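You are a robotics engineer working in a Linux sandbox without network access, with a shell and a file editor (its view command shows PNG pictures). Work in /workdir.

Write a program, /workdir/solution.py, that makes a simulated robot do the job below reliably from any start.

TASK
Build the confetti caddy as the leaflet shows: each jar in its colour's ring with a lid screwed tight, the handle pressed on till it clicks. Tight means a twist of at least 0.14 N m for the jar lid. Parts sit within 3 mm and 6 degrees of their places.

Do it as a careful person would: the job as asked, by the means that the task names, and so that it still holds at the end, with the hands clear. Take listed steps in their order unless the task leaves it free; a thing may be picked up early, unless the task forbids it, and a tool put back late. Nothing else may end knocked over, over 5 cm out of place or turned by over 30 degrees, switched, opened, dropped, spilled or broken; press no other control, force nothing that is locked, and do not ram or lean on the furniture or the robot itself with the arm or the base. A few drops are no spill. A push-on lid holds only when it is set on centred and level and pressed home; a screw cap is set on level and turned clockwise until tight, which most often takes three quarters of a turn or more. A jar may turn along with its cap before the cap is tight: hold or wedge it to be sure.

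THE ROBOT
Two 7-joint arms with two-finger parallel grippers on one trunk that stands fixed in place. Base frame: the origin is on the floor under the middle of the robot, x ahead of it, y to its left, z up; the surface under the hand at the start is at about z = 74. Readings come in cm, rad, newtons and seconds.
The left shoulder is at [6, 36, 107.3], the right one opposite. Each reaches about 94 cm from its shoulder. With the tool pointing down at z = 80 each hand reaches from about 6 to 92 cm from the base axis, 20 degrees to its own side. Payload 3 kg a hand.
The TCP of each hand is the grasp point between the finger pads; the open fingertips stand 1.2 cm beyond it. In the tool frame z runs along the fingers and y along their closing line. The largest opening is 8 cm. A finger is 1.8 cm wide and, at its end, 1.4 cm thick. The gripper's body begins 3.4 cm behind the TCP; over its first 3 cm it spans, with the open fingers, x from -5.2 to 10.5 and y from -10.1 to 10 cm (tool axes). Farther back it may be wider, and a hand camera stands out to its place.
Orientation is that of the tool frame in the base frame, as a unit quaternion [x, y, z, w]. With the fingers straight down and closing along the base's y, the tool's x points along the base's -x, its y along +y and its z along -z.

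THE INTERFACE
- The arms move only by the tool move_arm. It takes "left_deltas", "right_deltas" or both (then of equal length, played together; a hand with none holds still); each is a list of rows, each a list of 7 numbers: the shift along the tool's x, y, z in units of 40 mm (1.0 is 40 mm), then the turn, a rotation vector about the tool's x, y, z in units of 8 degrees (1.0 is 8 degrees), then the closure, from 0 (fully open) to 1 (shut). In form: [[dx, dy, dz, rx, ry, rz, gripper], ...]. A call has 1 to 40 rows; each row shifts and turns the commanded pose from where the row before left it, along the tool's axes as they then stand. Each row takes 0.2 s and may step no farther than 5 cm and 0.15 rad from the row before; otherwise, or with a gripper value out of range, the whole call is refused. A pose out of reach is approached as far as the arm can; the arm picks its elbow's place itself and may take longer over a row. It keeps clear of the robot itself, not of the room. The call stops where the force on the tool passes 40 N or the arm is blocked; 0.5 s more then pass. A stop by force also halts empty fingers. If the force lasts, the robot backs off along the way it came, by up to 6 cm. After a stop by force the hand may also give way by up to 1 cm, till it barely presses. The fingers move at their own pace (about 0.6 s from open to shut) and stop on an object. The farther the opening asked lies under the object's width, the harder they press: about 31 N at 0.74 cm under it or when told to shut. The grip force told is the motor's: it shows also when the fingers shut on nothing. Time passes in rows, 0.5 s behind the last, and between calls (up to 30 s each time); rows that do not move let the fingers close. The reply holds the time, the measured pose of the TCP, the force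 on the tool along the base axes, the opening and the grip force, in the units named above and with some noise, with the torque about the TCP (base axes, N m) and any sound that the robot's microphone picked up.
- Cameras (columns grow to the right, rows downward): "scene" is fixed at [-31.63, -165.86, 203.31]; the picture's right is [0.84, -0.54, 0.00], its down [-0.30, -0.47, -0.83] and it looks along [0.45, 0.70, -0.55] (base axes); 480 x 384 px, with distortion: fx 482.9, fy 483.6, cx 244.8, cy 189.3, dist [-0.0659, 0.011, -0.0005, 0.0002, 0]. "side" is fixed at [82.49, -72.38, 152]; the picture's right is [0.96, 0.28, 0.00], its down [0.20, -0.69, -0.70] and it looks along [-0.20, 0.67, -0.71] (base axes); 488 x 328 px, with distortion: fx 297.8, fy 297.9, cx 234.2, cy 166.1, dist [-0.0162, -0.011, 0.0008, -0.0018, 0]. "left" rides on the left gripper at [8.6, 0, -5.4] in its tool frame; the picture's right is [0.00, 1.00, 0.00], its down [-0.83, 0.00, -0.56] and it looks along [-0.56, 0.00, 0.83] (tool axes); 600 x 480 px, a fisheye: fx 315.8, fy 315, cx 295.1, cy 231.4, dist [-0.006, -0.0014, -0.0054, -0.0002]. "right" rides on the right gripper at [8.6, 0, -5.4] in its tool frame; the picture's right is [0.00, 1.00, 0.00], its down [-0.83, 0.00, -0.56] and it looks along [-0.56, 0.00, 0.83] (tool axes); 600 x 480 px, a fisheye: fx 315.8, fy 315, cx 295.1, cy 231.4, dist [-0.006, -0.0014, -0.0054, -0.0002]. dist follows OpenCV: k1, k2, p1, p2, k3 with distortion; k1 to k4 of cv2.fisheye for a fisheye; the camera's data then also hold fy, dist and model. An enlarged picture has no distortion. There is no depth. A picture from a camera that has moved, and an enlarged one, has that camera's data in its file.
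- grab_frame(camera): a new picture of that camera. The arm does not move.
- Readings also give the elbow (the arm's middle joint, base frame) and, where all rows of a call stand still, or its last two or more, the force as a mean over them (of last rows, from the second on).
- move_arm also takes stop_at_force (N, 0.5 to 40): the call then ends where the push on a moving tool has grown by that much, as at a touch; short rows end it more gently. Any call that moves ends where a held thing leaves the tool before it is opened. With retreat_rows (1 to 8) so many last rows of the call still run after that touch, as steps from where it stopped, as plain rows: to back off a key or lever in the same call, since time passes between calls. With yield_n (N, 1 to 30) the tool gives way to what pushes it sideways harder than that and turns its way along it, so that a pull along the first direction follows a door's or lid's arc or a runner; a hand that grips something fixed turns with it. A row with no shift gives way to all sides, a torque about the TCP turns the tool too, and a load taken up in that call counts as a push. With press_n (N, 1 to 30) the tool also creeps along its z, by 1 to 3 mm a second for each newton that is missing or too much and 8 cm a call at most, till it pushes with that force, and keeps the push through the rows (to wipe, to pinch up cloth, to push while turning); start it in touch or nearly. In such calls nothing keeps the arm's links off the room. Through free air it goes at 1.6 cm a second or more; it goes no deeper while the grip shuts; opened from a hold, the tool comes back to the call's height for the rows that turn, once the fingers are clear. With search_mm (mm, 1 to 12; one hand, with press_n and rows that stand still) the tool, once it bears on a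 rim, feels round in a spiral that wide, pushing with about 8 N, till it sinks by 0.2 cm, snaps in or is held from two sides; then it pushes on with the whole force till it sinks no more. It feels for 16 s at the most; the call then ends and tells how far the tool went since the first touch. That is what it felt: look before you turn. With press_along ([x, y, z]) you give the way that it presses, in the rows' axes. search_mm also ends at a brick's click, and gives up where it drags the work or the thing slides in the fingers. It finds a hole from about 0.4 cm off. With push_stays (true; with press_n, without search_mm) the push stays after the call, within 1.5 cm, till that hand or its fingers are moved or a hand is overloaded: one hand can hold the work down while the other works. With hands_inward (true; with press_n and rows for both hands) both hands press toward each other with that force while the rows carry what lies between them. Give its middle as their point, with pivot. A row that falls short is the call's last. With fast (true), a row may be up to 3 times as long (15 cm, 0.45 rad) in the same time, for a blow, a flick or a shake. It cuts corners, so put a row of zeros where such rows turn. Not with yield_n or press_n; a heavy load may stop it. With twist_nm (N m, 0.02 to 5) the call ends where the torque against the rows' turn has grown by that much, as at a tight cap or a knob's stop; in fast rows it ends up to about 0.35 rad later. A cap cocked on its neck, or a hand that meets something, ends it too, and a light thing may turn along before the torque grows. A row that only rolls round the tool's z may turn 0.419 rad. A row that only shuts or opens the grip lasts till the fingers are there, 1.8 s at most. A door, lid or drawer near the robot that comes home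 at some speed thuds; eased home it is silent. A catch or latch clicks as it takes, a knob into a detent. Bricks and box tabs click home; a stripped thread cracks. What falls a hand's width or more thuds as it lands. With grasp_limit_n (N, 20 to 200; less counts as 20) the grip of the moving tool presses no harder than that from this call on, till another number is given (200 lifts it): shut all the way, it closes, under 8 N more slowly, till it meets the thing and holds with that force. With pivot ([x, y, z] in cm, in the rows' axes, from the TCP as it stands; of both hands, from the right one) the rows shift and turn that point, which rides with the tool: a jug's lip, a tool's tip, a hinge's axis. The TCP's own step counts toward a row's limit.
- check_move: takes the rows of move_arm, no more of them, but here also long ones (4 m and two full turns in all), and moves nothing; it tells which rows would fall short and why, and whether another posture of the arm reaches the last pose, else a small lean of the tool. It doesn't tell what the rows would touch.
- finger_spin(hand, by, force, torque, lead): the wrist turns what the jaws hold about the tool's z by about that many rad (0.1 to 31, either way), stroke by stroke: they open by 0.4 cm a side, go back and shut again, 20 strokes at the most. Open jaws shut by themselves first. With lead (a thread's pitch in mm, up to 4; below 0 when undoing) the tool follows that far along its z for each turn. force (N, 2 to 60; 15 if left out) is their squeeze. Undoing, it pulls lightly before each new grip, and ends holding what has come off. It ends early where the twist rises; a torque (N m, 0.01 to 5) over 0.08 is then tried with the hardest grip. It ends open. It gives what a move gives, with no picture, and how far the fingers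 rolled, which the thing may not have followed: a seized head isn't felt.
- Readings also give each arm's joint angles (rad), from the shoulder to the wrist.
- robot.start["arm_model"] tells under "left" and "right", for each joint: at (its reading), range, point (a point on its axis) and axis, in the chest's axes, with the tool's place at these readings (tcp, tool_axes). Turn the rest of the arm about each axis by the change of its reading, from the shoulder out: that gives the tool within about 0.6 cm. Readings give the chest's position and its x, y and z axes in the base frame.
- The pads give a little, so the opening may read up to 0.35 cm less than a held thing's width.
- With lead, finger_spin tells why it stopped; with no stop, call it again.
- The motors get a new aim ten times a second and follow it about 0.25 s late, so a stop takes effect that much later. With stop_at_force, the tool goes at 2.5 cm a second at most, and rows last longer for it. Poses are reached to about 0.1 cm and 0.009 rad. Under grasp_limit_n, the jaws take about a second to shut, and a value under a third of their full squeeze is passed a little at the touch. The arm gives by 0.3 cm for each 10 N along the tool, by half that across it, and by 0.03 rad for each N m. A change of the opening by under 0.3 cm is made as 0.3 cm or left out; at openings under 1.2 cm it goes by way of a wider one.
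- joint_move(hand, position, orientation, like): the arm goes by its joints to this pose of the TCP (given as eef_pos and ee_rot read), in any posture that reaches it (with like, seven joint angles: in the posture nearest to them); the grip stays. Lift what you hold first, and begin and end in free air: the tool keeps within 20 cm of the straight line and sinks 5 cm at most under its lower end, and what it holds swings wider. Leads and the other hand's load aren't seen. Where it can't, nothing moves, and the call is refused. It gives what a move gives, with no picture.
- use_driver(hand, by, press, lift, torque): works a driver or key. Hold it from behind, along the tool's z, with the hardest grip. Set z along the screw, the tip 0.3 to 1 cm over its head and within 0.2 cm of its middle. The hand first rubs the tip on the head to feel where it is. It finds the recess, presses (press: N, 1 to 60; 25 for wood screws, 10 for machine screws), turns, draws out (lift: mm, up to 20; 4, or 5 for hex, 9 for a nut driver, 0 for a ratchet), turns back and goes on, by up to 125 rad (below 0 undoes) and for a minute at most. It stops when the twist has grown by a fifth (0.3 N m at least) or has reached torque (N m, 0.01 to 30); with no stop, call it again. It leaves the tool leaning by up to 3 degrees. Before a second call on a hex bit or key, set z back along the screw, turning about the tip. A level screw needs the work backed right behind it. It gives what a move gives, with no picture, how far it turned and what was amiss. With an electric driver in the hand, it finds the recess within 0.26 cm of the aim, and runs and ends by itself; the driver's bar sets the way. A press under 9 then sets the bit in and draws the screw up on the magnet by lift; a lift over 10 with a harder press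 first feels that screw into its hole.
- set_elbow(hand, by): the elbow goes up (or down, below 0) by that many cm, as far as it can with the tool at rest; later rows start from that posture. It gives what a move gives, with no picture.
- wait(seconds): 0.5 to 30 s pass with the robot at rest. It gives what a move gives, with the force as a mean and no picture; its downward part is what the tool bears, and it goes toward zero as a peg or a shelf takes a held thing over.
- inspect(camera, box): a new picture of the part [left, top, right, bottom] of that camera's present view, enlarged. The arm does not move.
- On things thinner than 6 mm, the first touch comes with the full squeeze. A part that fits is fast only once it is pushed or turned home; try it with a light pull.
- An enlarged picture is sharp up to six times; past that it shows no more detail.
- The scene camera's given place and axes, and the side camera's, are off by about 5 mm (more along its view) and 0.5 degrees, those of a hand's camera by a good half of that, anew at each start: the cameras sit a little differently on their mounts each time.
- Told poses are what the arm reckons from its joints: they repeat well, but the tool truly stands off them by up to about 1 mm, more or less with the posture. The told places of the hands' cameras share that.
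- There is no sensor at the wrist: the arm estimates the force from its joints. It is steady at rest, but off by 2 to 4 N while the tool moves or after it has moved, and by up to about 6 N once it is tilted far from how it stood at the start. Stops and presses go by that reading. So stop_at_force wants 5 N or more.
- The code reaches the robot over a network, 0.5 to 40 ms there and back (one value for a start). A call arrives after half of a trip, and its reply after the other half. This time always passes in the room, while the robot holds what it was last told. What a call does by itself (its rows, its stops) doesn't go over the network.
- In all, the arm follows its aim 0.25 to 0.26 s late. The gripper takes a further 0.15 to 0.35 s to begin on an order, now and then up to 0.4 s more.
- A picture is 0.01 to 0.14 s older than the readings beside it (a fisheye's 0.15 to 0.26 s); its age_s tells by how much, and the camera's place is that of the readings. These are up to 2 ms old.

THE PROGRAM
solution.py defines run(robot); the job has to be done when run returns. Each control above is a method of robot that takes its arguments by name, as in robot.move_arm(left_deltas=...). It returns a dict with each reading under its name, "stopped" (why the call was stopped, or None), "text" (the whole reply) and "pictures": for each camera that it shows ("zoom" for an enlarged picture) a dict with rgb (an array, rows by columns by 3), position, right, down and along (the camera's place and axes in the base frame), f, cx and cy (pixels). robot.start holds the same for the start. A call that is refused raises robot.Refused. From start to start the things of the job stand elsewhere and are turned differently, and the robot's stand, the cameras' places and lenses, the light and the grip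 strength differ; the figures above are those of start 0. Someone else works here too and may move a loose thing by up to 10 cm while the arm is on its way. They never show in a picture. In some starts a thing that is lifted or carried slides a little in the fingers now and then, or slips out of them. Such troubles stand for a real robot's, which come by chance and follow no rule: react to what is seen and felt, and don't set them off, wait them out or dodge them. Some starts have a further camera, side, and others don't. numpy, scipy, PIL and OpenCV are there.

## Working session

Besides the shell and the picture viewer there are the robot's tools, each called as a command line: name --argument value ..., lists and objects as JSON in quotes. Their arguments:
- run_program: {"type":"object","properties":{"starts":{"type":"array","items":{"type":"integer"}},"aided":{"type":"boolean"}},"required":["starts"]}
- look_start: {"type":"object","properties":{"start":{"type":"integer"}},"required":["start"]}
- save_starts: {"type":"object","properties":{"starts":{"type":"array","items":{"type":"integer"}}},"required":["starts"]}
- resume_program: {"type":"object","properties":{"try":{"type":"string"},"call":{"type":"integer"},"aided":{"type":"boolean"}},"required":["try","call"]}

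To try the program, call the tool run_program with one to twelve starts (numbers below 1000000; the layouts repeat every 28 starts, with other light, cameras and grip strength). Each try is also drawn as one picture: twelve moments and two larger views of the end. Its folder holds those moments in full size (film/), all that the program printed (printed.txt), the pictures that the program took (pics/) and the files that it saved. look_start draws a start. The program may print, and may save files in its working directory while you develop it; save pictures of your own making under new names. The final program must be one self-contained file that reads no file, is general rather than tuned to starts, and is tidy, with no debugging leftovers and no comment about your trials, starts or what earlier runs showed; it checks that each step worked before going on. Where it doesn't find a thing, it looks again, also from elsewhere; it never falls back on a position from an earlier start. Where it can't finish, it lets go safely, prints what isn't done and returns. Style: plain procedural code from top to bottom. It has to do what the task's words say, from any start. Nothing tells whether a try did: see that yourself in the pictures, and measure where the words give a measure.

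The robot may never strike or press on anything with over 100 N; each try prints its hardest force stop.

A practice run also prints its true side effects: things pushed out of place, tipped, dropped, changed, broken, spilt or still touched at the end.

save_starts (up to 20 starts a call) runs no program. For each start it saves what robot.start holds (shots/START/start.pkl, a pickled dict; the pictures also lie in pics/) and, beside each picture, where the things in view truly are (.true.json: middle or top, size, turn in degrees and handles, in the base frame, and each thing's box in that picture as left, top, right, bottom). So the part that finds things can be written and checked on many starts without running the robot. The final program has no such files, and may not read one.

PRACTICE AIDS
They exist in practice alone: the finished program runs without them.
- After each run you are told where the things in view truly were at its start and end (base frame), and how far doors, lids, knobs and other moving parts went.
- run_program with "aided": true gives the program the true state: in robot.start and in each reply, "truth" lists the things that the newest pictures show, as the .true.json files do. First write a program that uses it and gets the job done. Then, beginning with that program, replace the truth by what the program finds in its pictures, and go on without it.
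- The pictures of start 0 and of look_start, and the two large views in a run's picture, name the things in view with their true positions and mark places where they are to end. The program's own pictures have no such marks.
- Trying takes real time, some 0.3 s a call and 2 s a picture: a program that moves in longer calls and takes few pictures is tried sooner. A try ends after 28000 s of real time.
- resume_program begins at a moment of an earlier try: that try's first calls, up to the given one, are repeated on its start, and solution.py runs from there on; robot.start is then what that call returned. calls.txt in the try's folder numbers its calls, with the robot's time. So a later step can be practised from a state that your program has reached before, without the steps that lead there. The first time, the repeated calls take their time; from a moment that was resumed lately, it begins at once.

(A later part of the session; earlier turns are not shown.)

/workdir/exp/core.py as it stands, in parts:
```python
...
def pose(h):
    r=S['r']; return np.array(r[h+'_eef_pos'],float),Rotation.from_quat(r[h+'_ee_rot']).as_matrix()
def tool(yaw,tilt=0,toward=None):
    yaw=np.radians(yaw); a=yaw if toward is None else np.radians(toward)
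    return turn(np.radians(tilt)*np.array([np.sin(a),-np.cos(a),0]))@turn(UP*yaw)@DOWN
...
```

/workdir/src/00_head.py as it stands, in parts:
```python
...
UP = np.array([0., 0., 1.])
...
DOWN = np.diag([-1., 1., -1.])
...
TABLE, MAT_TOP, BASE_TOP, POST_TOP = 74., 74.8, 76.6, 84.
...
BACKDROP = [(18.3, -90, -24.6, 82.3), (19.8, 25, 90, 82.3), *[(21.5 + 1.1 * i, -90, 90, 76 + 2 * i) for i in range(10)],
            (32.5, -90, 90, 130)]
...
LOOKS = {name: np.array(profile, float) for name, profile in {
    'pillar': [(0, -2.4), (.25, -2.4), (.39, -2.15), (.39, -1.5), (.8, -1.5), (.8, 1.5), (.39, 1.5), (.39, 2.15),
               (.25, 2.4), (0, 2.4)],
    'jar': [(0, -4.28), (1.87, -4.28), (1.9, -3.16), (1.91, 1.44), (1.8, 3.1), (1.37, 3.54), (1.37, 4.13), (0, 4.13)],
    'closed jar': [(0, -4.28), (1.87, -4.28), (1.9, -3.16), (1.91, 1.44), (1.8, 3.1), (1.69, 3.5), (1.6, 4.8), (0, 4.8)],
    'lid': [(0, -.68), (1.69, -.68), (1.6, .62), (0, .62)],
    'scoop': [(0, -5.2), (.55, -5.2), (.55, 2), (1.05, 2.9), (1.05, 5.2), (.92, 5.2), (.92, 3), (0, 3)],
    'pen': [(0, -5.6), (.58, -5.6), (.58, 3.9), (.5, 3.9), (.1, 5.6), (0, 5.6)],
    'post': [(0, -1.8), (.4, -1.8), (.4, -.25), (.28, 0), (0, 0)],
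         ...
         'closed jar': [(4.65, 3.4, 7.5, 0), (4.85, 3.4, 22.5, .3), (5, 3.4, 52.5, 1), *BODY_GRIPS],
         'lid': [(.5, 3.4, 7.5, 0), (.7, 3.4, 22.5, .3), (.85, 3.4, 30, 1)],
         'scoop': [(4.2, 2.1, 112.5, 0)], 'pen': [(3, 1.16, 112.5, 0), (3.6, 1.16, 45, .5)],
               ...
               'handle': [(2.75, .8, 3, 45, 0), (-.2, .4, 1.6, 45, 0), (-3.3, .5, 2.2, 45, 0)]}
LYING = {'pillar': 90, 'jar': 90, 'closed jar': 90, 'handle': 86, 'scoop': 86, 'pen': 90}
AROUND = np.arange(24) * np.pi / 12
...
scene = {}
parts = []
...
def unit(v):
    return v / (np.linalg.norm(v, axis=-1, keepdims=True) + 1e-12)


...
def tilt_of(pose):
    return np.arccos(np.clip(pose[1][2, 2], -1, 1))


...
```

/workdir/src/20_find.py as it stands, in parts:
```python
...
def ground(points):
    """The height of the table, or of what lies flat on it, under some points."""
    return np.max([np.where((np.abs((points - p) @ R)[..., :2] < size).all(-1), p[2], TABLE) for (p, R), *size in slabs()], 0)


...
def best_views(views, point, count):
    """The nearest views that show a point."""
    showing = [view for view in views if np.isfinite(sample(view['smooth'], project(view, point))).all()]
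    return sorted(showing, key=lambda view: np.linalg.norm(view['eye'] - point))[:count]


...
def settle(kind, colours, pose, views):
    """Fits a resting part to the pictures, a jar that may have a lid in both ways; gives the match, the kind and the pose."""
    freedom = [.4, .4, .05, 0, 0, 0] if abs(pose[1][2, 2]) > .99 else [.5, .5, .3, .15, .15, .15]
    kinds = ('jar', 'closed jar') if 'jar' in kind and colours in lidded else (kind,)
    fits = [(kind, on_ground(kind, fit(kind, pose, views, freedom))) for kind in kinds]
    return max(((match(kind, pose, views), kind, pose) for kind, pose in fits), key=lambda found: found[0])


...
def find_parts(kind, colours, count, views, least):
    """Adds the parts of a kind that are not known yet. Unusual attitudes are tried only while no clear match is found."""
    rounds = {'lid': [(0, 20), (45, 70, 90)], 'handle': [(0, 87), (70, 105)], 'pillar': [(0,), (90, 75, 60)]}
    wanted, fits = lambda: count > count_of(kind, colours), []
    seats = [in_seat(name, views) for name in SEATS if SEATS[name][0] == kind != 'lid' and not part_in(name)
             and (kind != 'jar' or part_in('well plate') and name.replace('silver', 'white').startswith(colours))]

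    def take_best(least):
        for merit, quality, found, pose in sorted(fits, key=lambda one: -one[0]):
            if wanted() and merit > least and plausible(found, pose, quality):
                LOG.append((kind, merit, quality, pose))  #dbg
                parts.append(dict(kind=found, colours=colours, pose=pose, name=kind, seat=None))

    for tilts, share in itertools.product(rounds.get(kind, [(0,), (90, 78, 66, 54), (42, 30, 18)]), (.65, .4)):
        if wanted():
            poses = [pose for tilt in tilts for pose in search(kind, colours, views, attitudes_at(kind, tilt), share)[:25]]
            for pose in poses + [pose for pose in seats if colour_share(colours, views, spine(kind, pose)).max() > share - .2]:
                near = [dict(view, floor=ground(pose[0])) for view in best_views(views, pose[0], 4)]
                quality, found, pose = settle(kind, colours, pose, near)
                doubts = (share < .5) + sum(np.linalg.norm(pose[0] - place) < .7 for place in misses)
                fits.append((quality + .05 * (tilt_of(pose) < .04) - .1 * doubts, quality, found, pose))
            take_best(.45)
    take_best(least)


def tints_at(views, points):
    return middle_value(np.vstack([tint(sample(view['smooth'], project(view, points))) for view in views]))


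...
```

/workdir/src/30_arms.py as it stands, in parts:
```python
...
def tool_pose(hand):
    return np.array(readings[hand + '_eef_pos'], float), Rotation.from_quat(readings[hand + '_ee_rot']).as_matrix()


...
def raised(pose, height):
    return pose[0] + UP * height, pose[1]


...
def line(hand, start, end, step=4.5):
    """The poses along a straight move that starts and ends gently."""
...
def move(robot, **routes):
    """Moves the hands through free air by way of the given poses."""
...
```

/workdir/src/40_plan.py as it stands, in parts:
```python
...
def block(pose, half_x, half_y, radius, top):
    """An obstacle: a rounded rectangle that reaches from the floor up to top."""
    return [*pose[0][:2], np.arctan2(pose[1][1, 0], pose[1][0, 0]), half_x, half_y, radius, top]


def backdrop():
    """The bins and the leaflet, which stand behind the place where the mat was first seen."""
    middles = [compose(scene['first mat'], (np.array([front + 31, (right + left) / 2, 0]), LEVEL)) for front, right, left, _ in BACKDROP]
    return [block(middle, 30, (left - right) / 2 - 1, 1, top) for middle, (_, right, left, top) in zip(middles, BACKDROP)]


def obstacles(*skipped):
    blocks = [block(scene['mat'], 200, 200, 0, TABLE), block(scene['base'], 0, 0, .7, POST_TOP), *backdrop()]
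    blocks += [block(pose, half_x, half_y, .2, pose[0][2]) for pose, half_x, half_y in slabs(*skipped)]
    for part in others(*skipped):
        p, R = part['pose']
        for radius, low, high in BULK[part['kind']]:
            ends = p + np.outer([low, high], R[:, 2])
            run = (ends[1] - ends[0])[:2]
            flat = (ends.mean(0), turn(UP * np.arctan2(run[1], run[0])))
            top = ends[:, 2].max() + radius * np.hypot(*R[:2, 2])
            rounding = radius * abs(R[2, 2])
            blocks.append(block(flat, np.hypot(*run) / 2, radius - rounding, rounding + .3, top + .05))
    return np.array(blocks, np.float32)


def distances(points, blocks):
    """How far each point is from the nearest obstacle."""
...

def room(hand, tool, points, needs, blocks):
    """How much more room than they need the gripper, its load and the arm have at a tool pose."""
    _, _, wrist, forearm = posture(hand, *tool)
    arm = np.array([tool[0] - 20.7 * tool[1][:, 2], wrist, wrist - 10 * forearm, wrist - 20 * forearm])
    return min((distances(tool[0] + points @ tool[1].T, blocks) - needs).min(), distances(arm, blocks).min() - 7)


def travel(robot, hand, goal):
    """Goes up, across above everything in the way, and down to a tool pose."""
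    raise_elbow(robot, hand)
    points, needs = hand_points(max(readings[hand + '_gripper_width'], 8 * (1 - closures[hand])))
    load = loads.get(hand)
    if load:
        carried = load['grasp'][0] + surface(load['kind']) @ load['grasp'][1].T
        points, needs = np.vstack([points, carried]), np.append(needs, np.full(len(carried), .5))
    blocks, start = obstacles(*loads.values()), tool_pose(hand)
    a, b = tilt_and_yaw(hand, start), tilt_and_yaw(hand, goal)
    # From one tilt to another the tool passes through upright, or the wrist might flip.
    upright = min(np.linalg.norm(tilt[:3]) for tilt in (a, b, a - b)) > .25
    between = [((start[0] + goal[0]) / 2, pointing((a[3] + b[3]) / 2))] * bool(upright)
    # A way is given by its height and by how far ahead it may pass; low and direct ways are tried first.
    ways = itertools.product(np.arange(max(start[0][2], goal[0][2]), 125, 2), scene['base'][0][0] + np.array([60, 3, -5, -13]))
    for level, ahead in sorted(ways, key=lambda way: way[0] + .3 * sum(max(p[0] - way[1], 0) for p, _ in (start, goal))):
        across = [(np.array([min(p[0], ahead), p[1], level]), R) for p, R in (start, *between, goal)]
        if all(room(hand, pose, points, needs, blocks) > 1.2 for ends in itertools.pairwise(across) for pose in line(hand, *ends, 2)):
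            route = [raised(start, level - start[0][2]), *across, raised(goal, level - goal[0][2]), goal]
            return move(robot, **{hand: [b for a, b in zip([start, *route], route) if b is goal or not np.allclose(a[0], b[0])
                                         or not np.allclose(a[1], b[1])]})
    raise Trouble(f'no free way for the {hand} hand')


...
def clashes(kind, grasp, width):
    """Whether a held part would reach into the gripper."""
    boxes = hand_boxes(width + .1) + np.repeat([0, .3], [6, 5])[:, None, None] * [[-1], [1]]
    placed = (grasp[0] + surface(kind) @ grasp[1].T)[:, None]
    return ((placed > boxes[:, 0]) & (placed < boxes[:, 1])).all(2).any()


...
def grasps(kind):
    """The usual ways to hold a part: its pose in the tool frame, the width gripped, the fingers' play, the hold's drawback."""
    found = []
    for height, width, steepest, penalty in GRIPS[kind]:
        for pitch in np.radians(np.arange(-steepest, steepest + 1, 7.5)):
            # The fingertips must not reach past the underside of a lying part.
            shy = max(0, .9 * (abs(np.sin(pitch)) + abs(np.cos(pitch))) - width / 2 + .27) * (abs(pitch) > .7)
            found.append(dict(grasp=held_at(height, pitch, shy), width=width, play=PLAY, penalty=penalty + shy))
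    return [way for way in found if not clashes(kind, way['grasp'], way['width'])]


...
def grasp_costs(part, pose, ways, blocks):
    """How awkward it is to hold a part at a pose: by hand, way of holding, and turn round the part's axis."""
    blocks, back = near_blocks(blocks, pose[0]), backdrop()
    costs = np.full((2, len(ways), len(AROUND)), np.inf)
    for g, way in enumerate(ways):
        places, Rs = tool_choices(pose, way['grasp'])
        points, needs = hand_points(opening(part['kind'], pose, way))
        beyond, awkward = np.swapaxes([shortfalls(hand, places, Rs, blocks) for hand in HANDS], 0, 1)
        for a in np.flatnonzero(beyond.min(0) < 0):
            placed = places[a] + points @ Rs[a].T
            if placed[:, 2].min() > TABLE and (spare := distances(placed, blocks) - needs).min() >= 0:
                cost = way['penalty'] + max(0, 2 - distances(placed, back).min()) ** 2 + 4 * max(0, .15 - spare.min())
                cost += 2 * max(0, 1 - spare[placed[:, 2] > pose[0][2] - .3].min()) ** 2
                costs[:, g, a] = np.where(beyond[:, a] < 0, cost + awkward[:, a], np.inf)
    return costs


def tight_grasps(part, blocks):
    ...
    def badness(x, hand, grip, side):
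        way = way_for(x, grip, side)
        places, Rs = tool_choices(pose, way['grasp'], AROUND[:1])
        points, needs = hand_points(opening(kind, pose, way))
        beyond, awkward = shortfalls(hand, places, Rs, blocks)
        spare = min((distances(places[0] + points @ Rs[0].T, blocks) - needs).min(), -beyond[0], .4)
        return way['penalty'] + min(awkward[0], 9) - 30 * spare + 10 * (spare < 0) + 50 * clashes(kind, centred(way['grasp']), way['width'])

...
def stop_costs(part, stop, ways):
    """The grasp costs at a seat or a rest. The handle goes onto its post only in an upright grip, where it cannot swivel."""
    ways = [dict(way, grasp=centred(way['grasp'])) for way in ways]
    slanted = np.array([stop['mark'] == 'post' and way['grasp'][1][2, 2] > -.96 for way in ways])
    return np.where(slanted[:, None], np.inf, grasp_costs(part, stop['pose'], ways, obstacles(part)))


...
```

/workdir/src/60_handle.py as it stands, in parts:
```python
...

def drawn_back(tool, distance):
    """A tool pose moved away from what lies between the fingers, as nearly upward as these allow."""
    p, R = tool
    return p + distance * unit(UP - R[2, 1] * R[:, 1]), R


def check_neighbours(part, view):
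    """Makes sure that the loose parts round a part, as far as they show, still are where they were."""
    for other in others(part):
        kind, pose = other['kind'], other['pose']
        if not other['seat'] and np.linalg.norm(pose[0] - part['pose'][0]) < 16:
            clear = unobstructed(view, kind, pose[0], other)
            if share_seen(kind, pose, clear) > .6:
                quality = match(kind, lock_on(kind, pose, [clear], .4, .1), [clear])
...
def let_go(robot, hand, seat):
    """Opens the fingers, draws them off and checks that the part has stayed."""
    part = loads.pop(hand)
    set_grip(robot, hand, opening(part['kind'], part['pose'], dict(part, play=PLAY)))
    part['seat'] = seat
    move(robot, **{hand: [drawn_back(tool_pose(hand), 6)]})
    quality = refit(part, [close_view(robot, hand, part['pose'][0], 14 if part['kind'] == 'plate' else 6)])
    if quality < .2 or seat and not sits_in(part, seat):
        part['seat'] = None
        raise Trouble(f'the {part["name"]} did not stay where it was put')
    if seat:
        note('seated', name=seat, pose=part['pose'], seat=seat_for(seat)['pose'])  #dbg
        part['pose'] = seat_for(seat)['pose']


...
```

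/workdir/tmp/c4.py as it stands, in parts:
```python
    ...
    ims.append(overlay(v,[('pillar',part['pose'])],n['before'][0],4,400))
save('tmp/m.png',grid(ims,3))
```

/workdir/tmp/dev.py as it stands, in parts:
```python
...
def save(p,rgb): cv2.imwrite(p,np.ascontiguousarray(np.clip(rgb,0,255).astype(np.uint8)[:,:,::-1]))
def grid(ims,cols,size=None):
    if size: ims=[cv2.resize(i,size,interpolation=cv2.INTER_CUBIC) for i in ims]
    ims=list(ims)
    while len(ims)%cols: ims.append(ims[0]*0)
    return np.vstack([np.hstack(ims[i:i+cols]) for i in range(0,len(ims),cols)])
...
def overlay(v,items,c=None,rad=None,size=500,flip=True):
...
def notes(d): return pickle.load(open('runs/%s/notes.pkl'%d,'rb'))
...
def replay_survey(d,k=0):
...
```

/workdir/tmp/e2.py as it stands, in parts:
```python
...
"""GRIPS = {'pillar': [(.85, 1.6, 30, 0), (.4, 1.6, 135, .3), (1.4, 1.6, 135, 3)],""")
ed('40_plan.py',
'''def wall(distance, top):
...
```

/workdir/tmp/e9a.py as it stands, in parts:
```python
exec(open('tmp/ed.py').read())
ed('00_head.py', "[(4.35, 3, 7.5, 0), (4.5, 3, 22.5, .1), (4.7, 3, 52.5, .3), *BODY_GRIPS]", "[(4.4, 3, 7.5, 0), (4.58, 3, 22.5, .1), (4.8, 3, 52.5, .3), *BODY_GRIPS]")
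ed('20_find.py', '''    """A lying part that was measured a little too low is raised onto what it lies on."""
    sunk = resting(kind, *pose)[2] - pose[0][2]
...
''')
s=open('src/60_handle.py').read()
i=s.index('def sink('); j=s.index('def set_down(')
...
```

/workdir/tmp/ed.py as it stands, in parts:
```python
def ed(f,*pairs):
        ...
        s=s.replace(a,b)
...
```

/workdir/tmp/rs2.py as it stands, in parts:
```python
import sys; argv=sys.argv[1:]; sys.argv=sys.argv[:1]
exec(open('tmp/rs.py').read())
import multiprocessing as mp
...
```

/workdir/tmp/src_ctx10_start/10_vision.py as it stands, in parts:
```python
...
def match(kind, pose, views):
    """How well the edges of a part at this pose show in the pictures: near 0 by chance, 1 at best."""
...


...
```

```bash
cd /workdir && nproc && ls runs | tail -60 | tr '\n' ' ' && grep -n "rounds = " tmp/src_ctx10_start/20_find.py; cp -r src tmp/src_ctx11_start; cat > tmp/e1.py <<'EOF'
exec(open('tmp/ed.py').read())
ed('20_find.py', """    kinds = ('jar', 'closed jar') if 'jar' in kind and colours in lidded else (kind,)
""", """    kinds = ('jar', 'closed jar')[int(tilt_of(pose) > .7):] if 'jar' in kind and colours in lidded else (kind,)
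""",
'''    """Fits a resting part to the pictures, a jar that may have a lid in both ways; gives the match, the kind and the pose."""
''','''    """Fits a resting part to the pictures; gives the match, the kind and the pose.

    A jar that was to get a lid is tried with it and without; it can only have fallen over once the lid was on.
    """
''')
ed('60_handle.py', '''def drawn_back(tool, distance):
    """A tool pose moved away from what lies between the fingers, as nearly upward as these allow."""
    p, R = tool
    return p + distance * unit(UP - R[2, 1] * R[:, 1]), R


''','',
'''    move(robot, **{hand: [drawn_back(tool_pose(hand), 6)]})
''','''    move(robot, **{hand: [drawn_back(tool_pose(hand), distance) for distance in (4, 6)]})
''')
ed('40_plan.py', '''def room(hand, tool, points, needs, blocks):''','''def drawn_back(tool, distance):
    """A tool pose moved away from what lies between the fingers: at first as nearly upward as these allow, then straight up."""
    p, R = tool
    return p + min(distance, 4) * unit(UP - R[2, 1] * R[:, 1]) + max(distance - 4, 0) * UP, R


def spare_room(tool, points, needs, blocks):
    """How much more room than they need the gripper's points have at a tool pose, and on the way there if that is slanted."""
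    places = [drawn_back(tool, distance)[0] for distance in ((0, 2, 4) if abs(tool[1][2, 1]) > .15 else (0,))]
    return distances(np.array(places)[:, None] + points @ tool[1].T, blocks).min(0) - needs


def room(hand, tool, points, needs, blocks):''',
'''(spare := distances(placed, blocks) - needs).min() >= 0:''','''(spare := spare_room((places[a], Rs[a]), points, needs, blocks)).min() >= 0:''',
'''min((distances(places[0] + points @ Rs[0].T, blocks) - needs).min(), -beyond[0], .4)''','''min(spare_room((places[0], Rs[0]), points, needs, blocks).min(), -beyond[0], .4)''',
'''    ways = itertools.product(np.arange(max(start[0][2], goal[0][2]), 125, 2), scene['base'][0][0] + np.array([60, 3, -5, -13]))
''','''    lowest = start[0][2] if load else max(start[0][2], goal[0][2])
    ways = itertools.product(np.arange(lowest, 125, 2), scene['base'][0][0] + np.array([60, 3, -5, -13]))
''')
EOF
python tmp/e1.py
```

```text
2
022_start7 023_start0 024_start0 024_start7 025_start0 025_start7 026_start0 026_start13 026_start7 027_start7 028_start0 028_start5 028_start7 029_start0 029_start5 029_start7 030_start0 030_start1 030_start10 030_start11 030_start12 030_start2 030_start3 030_start4 030_start5 030_start6 030_start8 030_start9 031_start1 031_start10 031_start11 031_start12 031_start2 031_start3 031_start5 031_start9 032_start1 032_start10 032_start12 032_start13 032_start14 032_start15 032_start16 032_start9 033_start1 033_start12 033_start15 033_start20 033_start22 033_start24 033_start3 033_start5 034_start17 034_start18 034_start19 034_start21 034_start23 034_start25 034_start26 034_start27 162:    rounds = {'lid': [(0, 20), (90,)], 'handle': [(0, 87)], 'pillar': [(0,), (90, 75, 60)]}.get(kind, [(0,), (90, 78, 66, 54)])
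```

```bash
cd /workdir && cat > tmp/e2.py <<'EOF'
exec(open('tmp/ed.py').read())
ed('40_plan.py', '''    blocks = [block(scene['mat'], 200, 200, 0, TABLE), block(scene['base'], 0, 0, .7, POST_TOP), *backdrop()]
''','''    blocks = [*backdrop(), block(scene['mat'], 200, 200, 0, TABLE), block(scene['base'], 0, 0, .7, POST_TOP)]
''',
'''        if all(room(hand, pose, points, needs, blocks) > 1.2 for ends in itertools.pairwise(across) for pose in line(hand, *ends, 2)):
            route = [raised(start, level - start[0][2]), *across, raised(goal, level - goal[0][2]), goal]
''','''        route = [raised(start, level - start[0][2]), *across, raised(goal, level - goal[0][2]), goal]
        if free(across, blocks) and all(free(leg, blocks[len(BACKDROP):]) for leg in (route[:2], route[-3:-1])):
''',
'''    # A way is given by its height''','''    free = lambda poses, blocks: all(room(hand, pose, points, needs, blocks) > 1.2
                                     for ends in itertools.pairwise(poses) for pose in line(hand, *ends, 2))
    # A way is given by its height''')
EOF
python tmp/e2.py; grep -n "def travel" -A24 tmp/src_ctx10_start/40_plan.py | tail -12; cat tmp/drops.py | head -40; python tmp/drops.py 034 | grep -i lid | cut -c1-200 | head -30
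```

```text
68-    for level, back in itertools.product(np.arange(max(start[0][2], goal[0][2]), 125, 2), (0, 8)):
69-        across = [(np.array([p[0] - back, p[1], level]), R) for p, R in (start, *between, goal)]
70-        if all(room(hand, pose, points, needs, blocks) > 1.2 for ends in itertools.pairwise(across) for pose in line(hand, *ends, 2)):
71-            route = [raised(start, level - start[0][2]), *across, raised(goal, level - goal[0][2]), goal]
72-            return move(robot, **{hand: [b for a, b in zip([start, *route], route) if b is goal or not np.allclose(a[0], b[0])
73-                                         or not np.allclose(a[1], b[1])]})
74-    raise Trouble(f'no free way for the {hand} hand')
75-
76-
77-def park(robot, hand):
78-    if np.linalg.norm(tool_pose(hand)[0] - PARKED[hand][0]) > 3:
79-        travel(robot, hand, PARKED[hand])
import sys,glob,pickle,numpy as np,re
np.set_printoptions(precision=1,suppress=True,linewidth=200)
for f in sorted(glob.glob('runs/%s_start*/notes.pkl'%sys.argv[1])):
    if len(sys.argv)>2 and f[5:-10].split('start')[1] not in sys.argv[2:]: continue
    N=pickle.load(open(f,'rb')); print(f[5:-10]); prev=None
    for i,n in enumerate(N):
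        if n['tag']=='survey': base=n['scene']['base'][0]*[1,1,0]
        if n['tag']=='drop' or n['tag']=='move' and 'left the tool' in (n['stopped'] or ''):
            s=[m for m in N[i:] if m['tag']=='survey'][:1]; p0=[m for m in N[:i] if m['tag']=='survey'][-1]['parts']
            new=[(q['name'],(q['pose'][0]-base).round(1).tolist(),int(np.degrees(np.arccos(np.clip(q['pose'][1][2,2],-1,1))))) for q in (s[0]['parts'] if s else []) if not q['seat'] and min(np.linalg.norm(q['pose'][0]-o['pose'][0]) for o in p0)>.6]
            print('  c%d'%n['call'],n.get('kind','REAL'),n.get('name'),n['at']-base if 'at' in n else '','->',new,'known',len(s[0]['parts'])+sum(p['kind']=='closed jar' for p in s[0]['parts']) if s else '')
        if n['tag']=='trouble' and 'left the tool' not in n['text']: print('       c%d'%n['call'],n['text'][:70])
        if n['tag']=='gave up': print('       GAVE UP',n['name'])
  c412 closed jar pink jar [-2.1  6.6 97.1] -> [('lid', [13.9, -37.8, 75.4], 27), ('pink jar', [0.6, 7.7, 82.0], 89)] known 21
  c617 REAL None  -> [('lid', [16.2, -26.5, 74.8], 19), ('blue jar', [11.1, 9.3, 78.2], 55)] known 20
  c817 lid lid [ -7.8 -29.4  88.6] -> [('lid', [-7.2, -29.6, 75.5], 0)] known 20
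  c1070 pen pen [-17.9  38.2  88.3] -> [('lid', [13.6, -36.9, 75.6], 24)] known 19
  c199 jar blue jar [-23.5 -18.1  89.2] -> [('lid', [-15.5, -0.2, 75.5], 0)] known 19
  c548 lid lid [ 3.4  6.2 88.7] -> [('lid', [-1.2, 11.6, 80.8], 0)] known 19
  c702 REAL None  -> [('lid', [-5.5, -14.7, 75.5], 0)] known 19
  c777 lid lid [ -1.1 -10.6  88.7] -> [('lid', [-1.4, -11.4, 81.0], 0)] known 19
       c887 the lid did not go home
       GAVE UP green lid
       c992 the lid did not go home
       c1092 the lid did not go home
       c1192 the lid did not go home
       c1288 the lid did not go home
       GAVE UP white lid
  c1385 closed jar gold jar [-3.2  0.1 93.6] -> [('lid', [16.3, -41.1, 74.6], 26)] known 19
  c1566 REAL None  -> [('lid', [16.1, -39.9, 74.8], 23)] known 19
  c1658 pen pen [-15.3  38.1  83.4] -> [('lid', [16.1, -26.4, 74.9], 23)] known 19
  c1751 REAL None  -> [('lid', [16.9, -25.8, 74.8], 20), ('handle', [-8.8, 14.1, 76.2], 85)] known 19
  c1848 handle handle [-11.5  14.1  82.2] -> [('lid', [16.8, -48.9, 74.9], 24), ('handle', [-16.2, 13.6, 76.2], 85)] known 19
  c1931 REAL None  -> [('lid', [-5.1, -12.2, 81.7], 100), ('handle', [-14.0, 14.6, 76.2], 85)] known 19
  c396 lid lid [ -8.1 -24.2  88.6] -> [('lid', [-9.4, -25.7, 75.5], 0)] known 20
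  c451 closed jar blue jar [-10.   -3.3  97. ] -> [('blue jar', [-9.5, 4.9, 76.7], 89), ('lid', [16.2, -40.6, 74.7], 26)] known 20
  c836 closed jar silver jar [-3.7 -6.5 97. ] -> [('lid', [16.0, -29.2, 74.8], 26)] known 20
  c986 pen pen [-15.1  38.   85.6] -> [('scoop', [-0.0, 10.8, 80.9], 6), ('lid', [16.4, -26.4, 74.7], 23)] known 20
  c449 lid lid [ -5.7 -30.6  78.5] -> [] known 20
       c450 the lid did not come along
  c639 lid lid [ -6.  -37.1  78.9] -> [] known 20
       c640 the lid did not come along
  c641 lid lid [-1.7 -0.9 88.9] -> [('lid', [15.8, -38.5, 74.8], 26)] known 20
```

```bash
cd /workdir && cat > tmp/q1.py <<'EOF'
import sys; sys.argv=sys.argv[:1]
exec(open('tmp/rs.py').read())
rows=[]
for d in sorted(glob.glob('runs/03[34]_start*')):
    d=d[5:]; S=[n for n in notes(d) if n['tag']=='survey']; seen=[]
    for k,n in enumerate(S):
        b=n['scene']['base'][0]*[1,1,0]
        new=[p for p in n['parts'] if p['kind']=='lid' and not any(np.linalg.norm(p['pose'][0]-q)<.6 for q in seen)]
        if not new: continue
        n,views=replay_survey(d,k)
        for p in new:
            seen.append(p['pose'][0]); near=[dict(v,floor=ground(p['pose'][0])) for v in best_views(views,p['pose'][0],4)]
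            rows.append((match('lid',p['pose'],near),d,n['call'],(p['pose'][0]-b).round(1).tolist(),int(np.degrees(tilt_of(p['pose']))),len(views)))
rows.sort()
for r in rows[:42]: print('%.2f'%r[0],*r[1:])
print(len(rows),np.percentile([r[0] for r in rows],[40,50,75,90]))
EOF
OMP_NUM_THREADS=1 timeout 550 python tmp/q1.py
```

```text
0.23 034_start19 1338 [16.1, -32.9, 74.8] 27 36
0.24 034_start18 1628 [16.2, -39.8, 74.8] 23 36
0.24 034_start18 1457 [16.2, -41.0, 74.6] 26 36
0.26 034_start18 1994 [-5.1, -12.2, 81.7] 100 36
0.26 034_start18 1258 [16.4, -26.5, 74.8] 21 36
0.28 034_start17 679 [16.1, -26.3, 74.8] 19 36
0.28 034_start17 1259 [15.7, -48.0, 75.2] 19 24
0.28 033_start3 819 [14.1, -35.6, 75.2] 25 36
0.28 034_start18 1363 [16.7, -48.9, 75.0] 25 36
0.28 034_start17 1134 [13.6, -36.8, 75.6] 24 36
0.29 033_start3 692 [16.5, -48.9, 74.9] 21 36
0.30 034_start17 475 [13.8, -37.9, 75.4] 27 36
0.30 034_start18 1833 [16.9, -25.8, 74.8] 20 36
0.31 033_start3 755 [14.4, -27.6, 75.0] 24 36
0.31 034_start19 563 [15.3, -26.4, 75.4] 27 12
0.32 034_start26 897 [16.3, -26.6, 74.7] 22 12
0.33 034_start19 863 [15.9, -29.1, 74.8] 26 12
0.36 034_start19 1015 [16.4, -26.4, 74.7] 23 12
0.37 034_start19 478 [16.1, -40.6, 74.7] 26 12
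0.38 034_start26 668 [15.9, -38.5, 74.8] 26 12
0.41 034_start21 906 [-5.2, -12.3, 81.8] 100 12
0.65 034_start27 47 [7.1, -30.0, 75.5] 0 12
0.66 033_start20 48 [-0.5, -18.6, 75.4] 0 12
0.66 034_start18 840 [-1.4, -11.4, 81.0] 0 36
0.67 034_start26 1097 [-8.7, -8.8, 75.9] 12 12
0.68 034_start17 47 [-21.8, -37.6, 74.7] 0 12
0.68 034_start21 47 [-20.9, -17.5, 75.2] 16 12
0.68 034_start18 47 [1.8, -16.0, 75.5] 0 12
0.70 034_start26 1275 [-15.1, -19.5, 75.5] 0 12
0.71 033_start22 47 [-21.7, -14.8, 74.7] 0 12
0.72 034_start25 47 [-21.1, -40.9, 75.3] 21 12
0.72 034_start26 1343 [-11.7, -20.1, 75.9] 7 12
0.73 033_start15 47 [-20.4, -17.0, 75.4] 23 12
0.73 033_start12 47 [-21.2, -32.2, 75.2] 14 12
0.73 034_start27 47 [-19.6, -17.1, 75.4] 0 12
0.74 033_start20 48 [-20.7, -19.0, 75.2] 17 12
0.74 033_start12 47 [-20.6, -40.2, 75.3] 21 12
0.74 033_start1 47 [-20.9, -32.2, 75.2] 19 12
0.75 034_start26 47 [-22.0, -20.6, 74.7] 0 12
0.75 034_start23 47 [-20.9, -31.9, 75.3] 18 12
0.76 034_start19 47 [-20.8, -39.3, 75.2] 17 12
0.76 034_start18 47 [-21.8, -31.2, 74.7] 0 12
132 [0.795 0.834 0.878 0.891]
```

```bash
cd /workdir && cat > tmp/e3.py <<'EOF'
exec(open('tmp/ed.py').read())
ed('20_find.py', '''    take_best(least)
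''','''    take_best(least + .2 * (kind == 'lid'))
''', "'lid': [(0, 20), (45, 70, 90)]", "'lid': [(0, 20), (35, 70, 90)]")
EOF
python tmp/e3.py; cat > tmp/f1.py <<'EOF'
import sys; sys.argv=sys.argv[:1]
exec(open('tmp/rs.py').read())
data=[]
for d,calls in (('034_start18',(840,950,1050)),('034_start26',(1275,1343))):
    S=[n for n in notes(d) if n['tag']=='survey']
    for c in calls:
        k=next(i for i,n in enumerate(S) if n['call']>=c); n,views=replay_survey(d,k); b=n['scene']['base'][0]*[1,1,0]
        for p in n['parts']:
            if p['kind']=='lid':
                near=best_views(views,p['pose'][0],4)
                if match('lid',p['pose'],near)<.5: continue
                out=[]
                for r,z in (1.5,-.55),(1.5,-.4),(1.5,-.25),(1.5,-.1),(1.35,-.55),(1.35,-.3):
                    LOOKS['floor']=np.array([(r,.68),(r,z),(0,z)]); out.append(match('floor',p['pose'],near))
                print(d,n['call'],(p['pose'][0]-b).round(1),np.round(out,2)); data.append([overlay(v,[],p['pose'][0],2.6,120) for v in near])
save('tmp/m.png',grid([i for row in data for i in row],12))
EOF
OMP_NUM_THREADS=1 timeout 550 python tmp/f1.py
```

```text
034_start18 840 [-13.7 -37.4  75.5] [0.37 0.42 0.48 0.57 0.11 0.13]
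034_start18 840 [ -7.1 -34.8  75.5] [0.31 0.36 0.4  0.45 0.07 0.07]
034_start18 840 [-21.8 -31.2  74.7] [0.25 0.3  0.36 0.44 0.02 0.02]
034_start18 840 [ -6.7 -41.9  75.5] [0.25 0.29 0.35 0.44 0.02 0.05]
034_start18 840 [ -1.4 -11.4  81. ] [0.17 0.   0.03 0.11 0.44 0.15]
034_start18 963 [-13.7 -37.3  75.5] [0.33 0.37 0.42 0.49 0.11 0.12]
034_start18 963 [ -7.1 -34.7  75.6] [0.32 0.36 0.42 0.51 0.09 0.09]
034_start18 963 [-21.8 -31.1  74.7] [0.31 0.35 0.4  0.48 0.05 0.06]
034_start18 963 [ -6.7 -41.8  75.5] [0.2  0.25 0.32 0.41 0.02 0.04]
034_start18 963 [-15.8  -0.2  75.6] [0.83 0.77 0.59 0.37 0.71 0.77]
034_start18 1063 [-13.8 -37.5  75.5] [0.36 0.41 0.48 0.56 0.09 0.11]
034_start18 1063 [ -7.1 -34.9  75.5] [0.28 0.31 0.35 0.42 0.07 0.07]
034_start18 1063 [-21.8 -31.3  74.7] [0.33 0.37 0.41 0.47 0.1  0.13]
034_start18 1063 [ -6.7 -42.   75.5] [0.25 0.29 0.35 0.43 0.05 0.07]
034_start18 1063 [-15.8  -0.3  75.6] [0.85 0.77 0.55 0.26 0.72 0.79]
034_start26 1275 [-15.1 -19.5  75.5] [0.66 0.66 0.61 0.46 0.48 0.58]
034_start26 1343 [-11.7 -20.1  75.9] [0.25 0.25 0.28 0.32 0.35 0.2 ]
```

View /workdir/tmp/m.png

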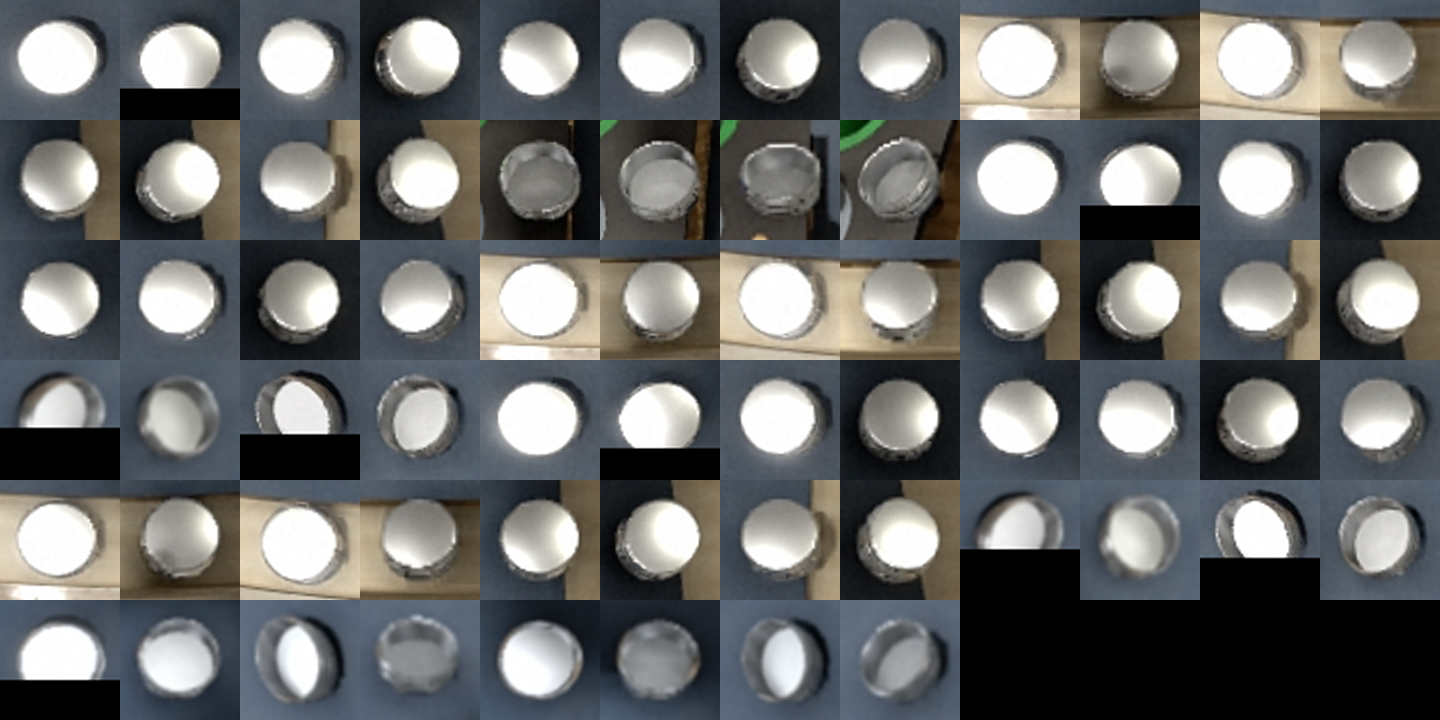

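```bash
cd /workdir && cat > tmp/f2.py <<'EOF'
import sys; sys.argv=sys.argv[:1]
exec(open('tmp/rs.py').read())
C=[(1.35,-.55),(1.3,-.55),(1.25,-.55),(1.2,-.55),(1.3,-.4),(1.2,-.4),(1.35,-.7)]
rows=[]
for d in sorted(glob.glob('runs/03[234]_start*')):
    d=d[5:]; S=[n for n in notes(d) if n['tag']=='survey']; seen=[]
    for k,n in enumerate(S):
        b=n['scene']['base'][0]*[1,1,0]
        new=[p for p in n['parts'] if p['kind']=='lid' and not any(np.linalg.norm(p['pose'][0]-q)<.6 for q in seen)]
        if not new: continue
        n,views=replay_survey(d,k)
        for p in new:
            seen.append(p['pose'][0]); near=[dict(v,floor=ground(p['pose'][0])) for v in best_views(views,p['pose'][0],4)]
            if match('lid',p['pose'],near)<.5: continue
            out=[]
            for r,z in C:
                LOOKS['floor']=np.array([(r,.68),(r,z),(0,z)]); out.append(match('floor',p['pose'],near))
            rows.append((out,d,n['call'],(p['pose'][0]-b).round(1).tolist(),int(np.degrees(tilt_of(p['pose'])))))
rows.sort(key=lambda r:-r[0][1])
for r in rows[:12]: print(np.round(r[0],2),*r[1:])
print(len(rows))
EOF
OMP_NUM_THREADS=1 timeout 570 python tmp/f2.py
```

```text
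[0.52 0.47 0.38 0.28 0.48 0.37 0.49] 034_start18 764 [-5.5, -14.7, 75.5] 0
[0.4  0.44 0.44 0.46 0.34 0.4  0.42] 034_start26 1097 [-8.7, -8.8, 75.9] 12
[0.44 0.42 0.36 0.3  0.38 0.39 0.41] 034_start18 840 [-1.4, -11.4, 81.0] 0
[0.35 0.4  0.42 0.43 0.28 0.36 0.44] 034_start26 1343 [-11.7, -20.1, 75.9] 7
[0.48 0.4  0.3  0.21 0.5  0.35 0.35] 034_start26 1275 [-15.1, -19.5, 75.5] 0
[0.21 0.19 0.18 0.18 0.18 0.16 0.21] 034_start18 266 [-15.5, -0.1, 75.5] 0
[0.2  0.17 0.16 0.15 0.19 0.17 0.15] 034_start17 47 [-8.7, -38.0, 75.5] 0
[0.16 0.15 0.13 0.13 0.16 0.13 0.15] 033_start22 47 [-21.7, -14.8, 74.7] 0
[0.17 0.14 0.14 0.13 0.13 0.11 0.17] 034_start25 47 [-16.4, -15.3, 75.5] 0
[0.15 0.14 0.13 0.14 0.15 0.15 0.13] 033_start24 49 [-19.2, -15.3, 75.5] 0
[0.16 0.14 0.12 0.1  0.15 0.11 0.14] 034_start26 47 [-14.3, -33.8, 75.7] 1
[0.16 0.13 0.12 0.1  0.16 0.12 0.12] 034_start17 47 [-21.8, -37.6, 74.7] 0
164
```

```bash
cd /workdir && cat > tmp/e4.py <<'EOF'
exec(open('tmp/ed.py').read())
ed('00_head.py', '''    'lid': [(0, -.68), (1.69, -.68), (1.6, .62), (0, .62)],
''','''    'lid': [(0, -.68), (1.69, -.68), (1.6, .62), (0, .62)],
    'hollow of a lid': [(0, .55), (1.3, .55), (1.3, -.68)],
''', "(.85, 3.4, 30, 1)]", "(.85, 3.4, 45, 1)]",
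"'scoop': 86, 'pen': 90}", "'scoop': 86, 'pen': 90, 'lid': 90}")
ed('20_find.py', '''def tints_at(views, points):''','''def right_way_up(pose, views):
    """A lid's pose, turned over if the pictures show its hollow on the other side."""
    def evidence(pose):
        facing = [view for view in best_views(views, pose[0], 4) if unit(pose[0] - view['eye']) @ pose[1][:, 2] > .45]
        return (match('hollow of a lid', pose, facing) - .3) * len(facing)
    return max(pose, (pose[0], pose[1] @ DOWN), key=evidence)


def tints_at(views, points):''',
'''                parts.append(dict(kind=found, colours=colours, pose=pose, name=kind, seat=None))
''','''                pose = right_way_up(pose, views) if kind == 'lid' else pose
                parts.append(dict(kind=found, colours=colours, pose=pose, name=kind, seat=None))
''')
ed('40_plan.py', '''    return [way for way in found if not clashes(kind, way['grasp'], way['width'])]
''','''    found += [dict(way, grasp=(way['grasp'][0], way['grasp'][1] @ DOWN)) for way in found if kind == 'lid']
    return [way for way in found if not clashes(kind, way['grasp'], way['width'])]
''',
'''    """The grasp costs at a seat or a rest. The handle goes onto its post only in an upright grip, where it cannot swivel."""
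''','''    """The grasp costs at a seat or a rest. The handle and the lids go on only in a grip that is upright enough not to swivel."""
''',
'''stop['mark'] == 'post' and way['grasp'][1][2, 2] > -.96 for way in ways''','''way['grasp'][1][2, 2] > {'post': -.96, 'jar': -.85}.get(stop['mark'], 2) for way in ways''')
EOF
python tmp/e4.py; grep -n "def plan_shove" -A28 tmp/src_ctx9_start/40_plan.py; grep -n -i "shove" tmp/src_ctx9_start/*.py | head; cat tmp/a10.py
```

```text
254:def plan_shove(part):
255-    """A straight push of the shut fingertips that gets a part to where it can be gripped: (hand, start, end), or None."""
256-    kind, (p, R) = part['kind'], part['pose']
257-    blocks, body, ways = obstacles(part), p + surface(kind) @ R.T, grasps(kind)
258-    floor, (points, needs), pushes = body[:, 2].min(), hand_points(0), []
259-    for way in map(heading, AROUND):
260-        gaps = [distances(body + length * way, blocks[blocks[:, 6] > floor + .3]).min() for length in range(14)]
261-        for length in 2, 5, 9, 13:
262-            if min(gaps[:length + 1]) > min(gaps[0], 0) - .15 and ground(p + length * way) > floor - .5:
263-                pushes.append((grasp_costs(part, (p + length * way, R), ways, blocks).min() + length - min(gaps[length], 2), length, way))
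264-    Rs = np.array([pointing(yaw, tilt, bearing) for tilt in (0, .45, .9) for bearing in AROUND[::3 if tilt else 24] for yaw in AROUND[::2]])
265-    for cost, length, way in sorted(pushes, key=lambda push: push[0]):
266-        rear = body[body @ way < (body @ way).min() + .3].mean(0)
267-        for aside, hand in itertools.product((0, -.6, .6), HANDS) if cost < 30 else ():
268-            tips = rear + aside * np.cross(UP, way) - 2 * way
269-            starts = tips - 1.15 * Rs[:, :, 2]
270-            starts[:, 2] = floor + .3 - (points @ Rs[:, 2].T).min(0)
271-            beyond, awkward = np.max([shortfalls(hand, starts + along * way, Rs, blocks) for along in (0, length + 1)], 0)
272-            for i in sorted(np.flatnonzero(beyond < 0), key=lambda i: awkward[i]):
273-                placed = starts[i] + points @ Rs[i].T
274-                if not within(part, placed, .25).any() and all((distances(placed + along * way, blocks) > needs).all()
275-                                                               for along in range(length + 2)):
276-                    return hand, (starts[i], Rs[i]), (starts[i] + (length + 1) * way, Rs[i])
277-    return None
tmp/src_ctx9_start/40_plan.py:254:def plan_shove(part):
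tmp/src_ctx9_start/70_job.py:118:    shove = plan_shove(part)
tmp/src_ctx9_start/70_job.py:119:    if shove:
tmp/src_ctx9_start/70_job.py:120:        hand, start, end = shove
tmp/src_ctx9_start/70_job.py:125:        note('shove', hand=hand, start=start, end=end)  #dbg
exec(open('tmp/dev.py').read()); load_src('00','10','20','30','40','50','60','70')
for d,k,name in [('031_start1',1,'blue jar'),('031_start10',1,'blue jar'),('032_start12',3,'pillar'),('031_start3',2,'pillar'),('031_start5',1,'pillar')]:
    n,views=replay_survey(d,k); part=sorted([p for p in parts if p['name']==name and not p['seat']],key=lambda p:abs(p['pose'][1][2,2]))[0]
    if d<'032': near=best_views(views,scene['stand'][0],6); scene['stand']=fit('stand',lock_on('stand',scene['stand'],near,1,.15,turn(np.arange(-8,9)[:,None]*.03*UP)),near,[.2,.2,0,0,0,.03])
    part['pose']=on_ground(part['kind'],part['pose']); print(d,part['pose'][0],part['pose'][1][:,2]); t=time.time()
    w=plan(part,[seat_for('pillar 4' if name=='pillar' else name)]); print('  ',way_text(w),'%.1f s'%(time.time()-t)); t=time.time()
    s=plan_shove(part); print('   shove',s and (s[0],s[1][0],s[2][0],desc(s[1][1])),'%.1f s'%(time.time()-t))
    if not s and not w:
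        for o in sorted(others(part),key=lambda o:np.linalg.norm((o['pose'][0]-part['pose'][0])[:2]))[:3]:
            t=time.time(); w=plan(o,[r for l in (False,True) for r in rests_for(o,l) if np.linalg.norm(r['pose'][0]-part['pose'][0])>16]); print('   aside',o['name'],way_text(w),'%.1f s'%(time.time()-t)); parts[:]=others(o)
            s=plan_shove(part); print('      then',way_text(plan(part,[seat_for('pillar 4')])),s and (s[0],s[1][0],s[2][0],desc(s[1][1])))
```

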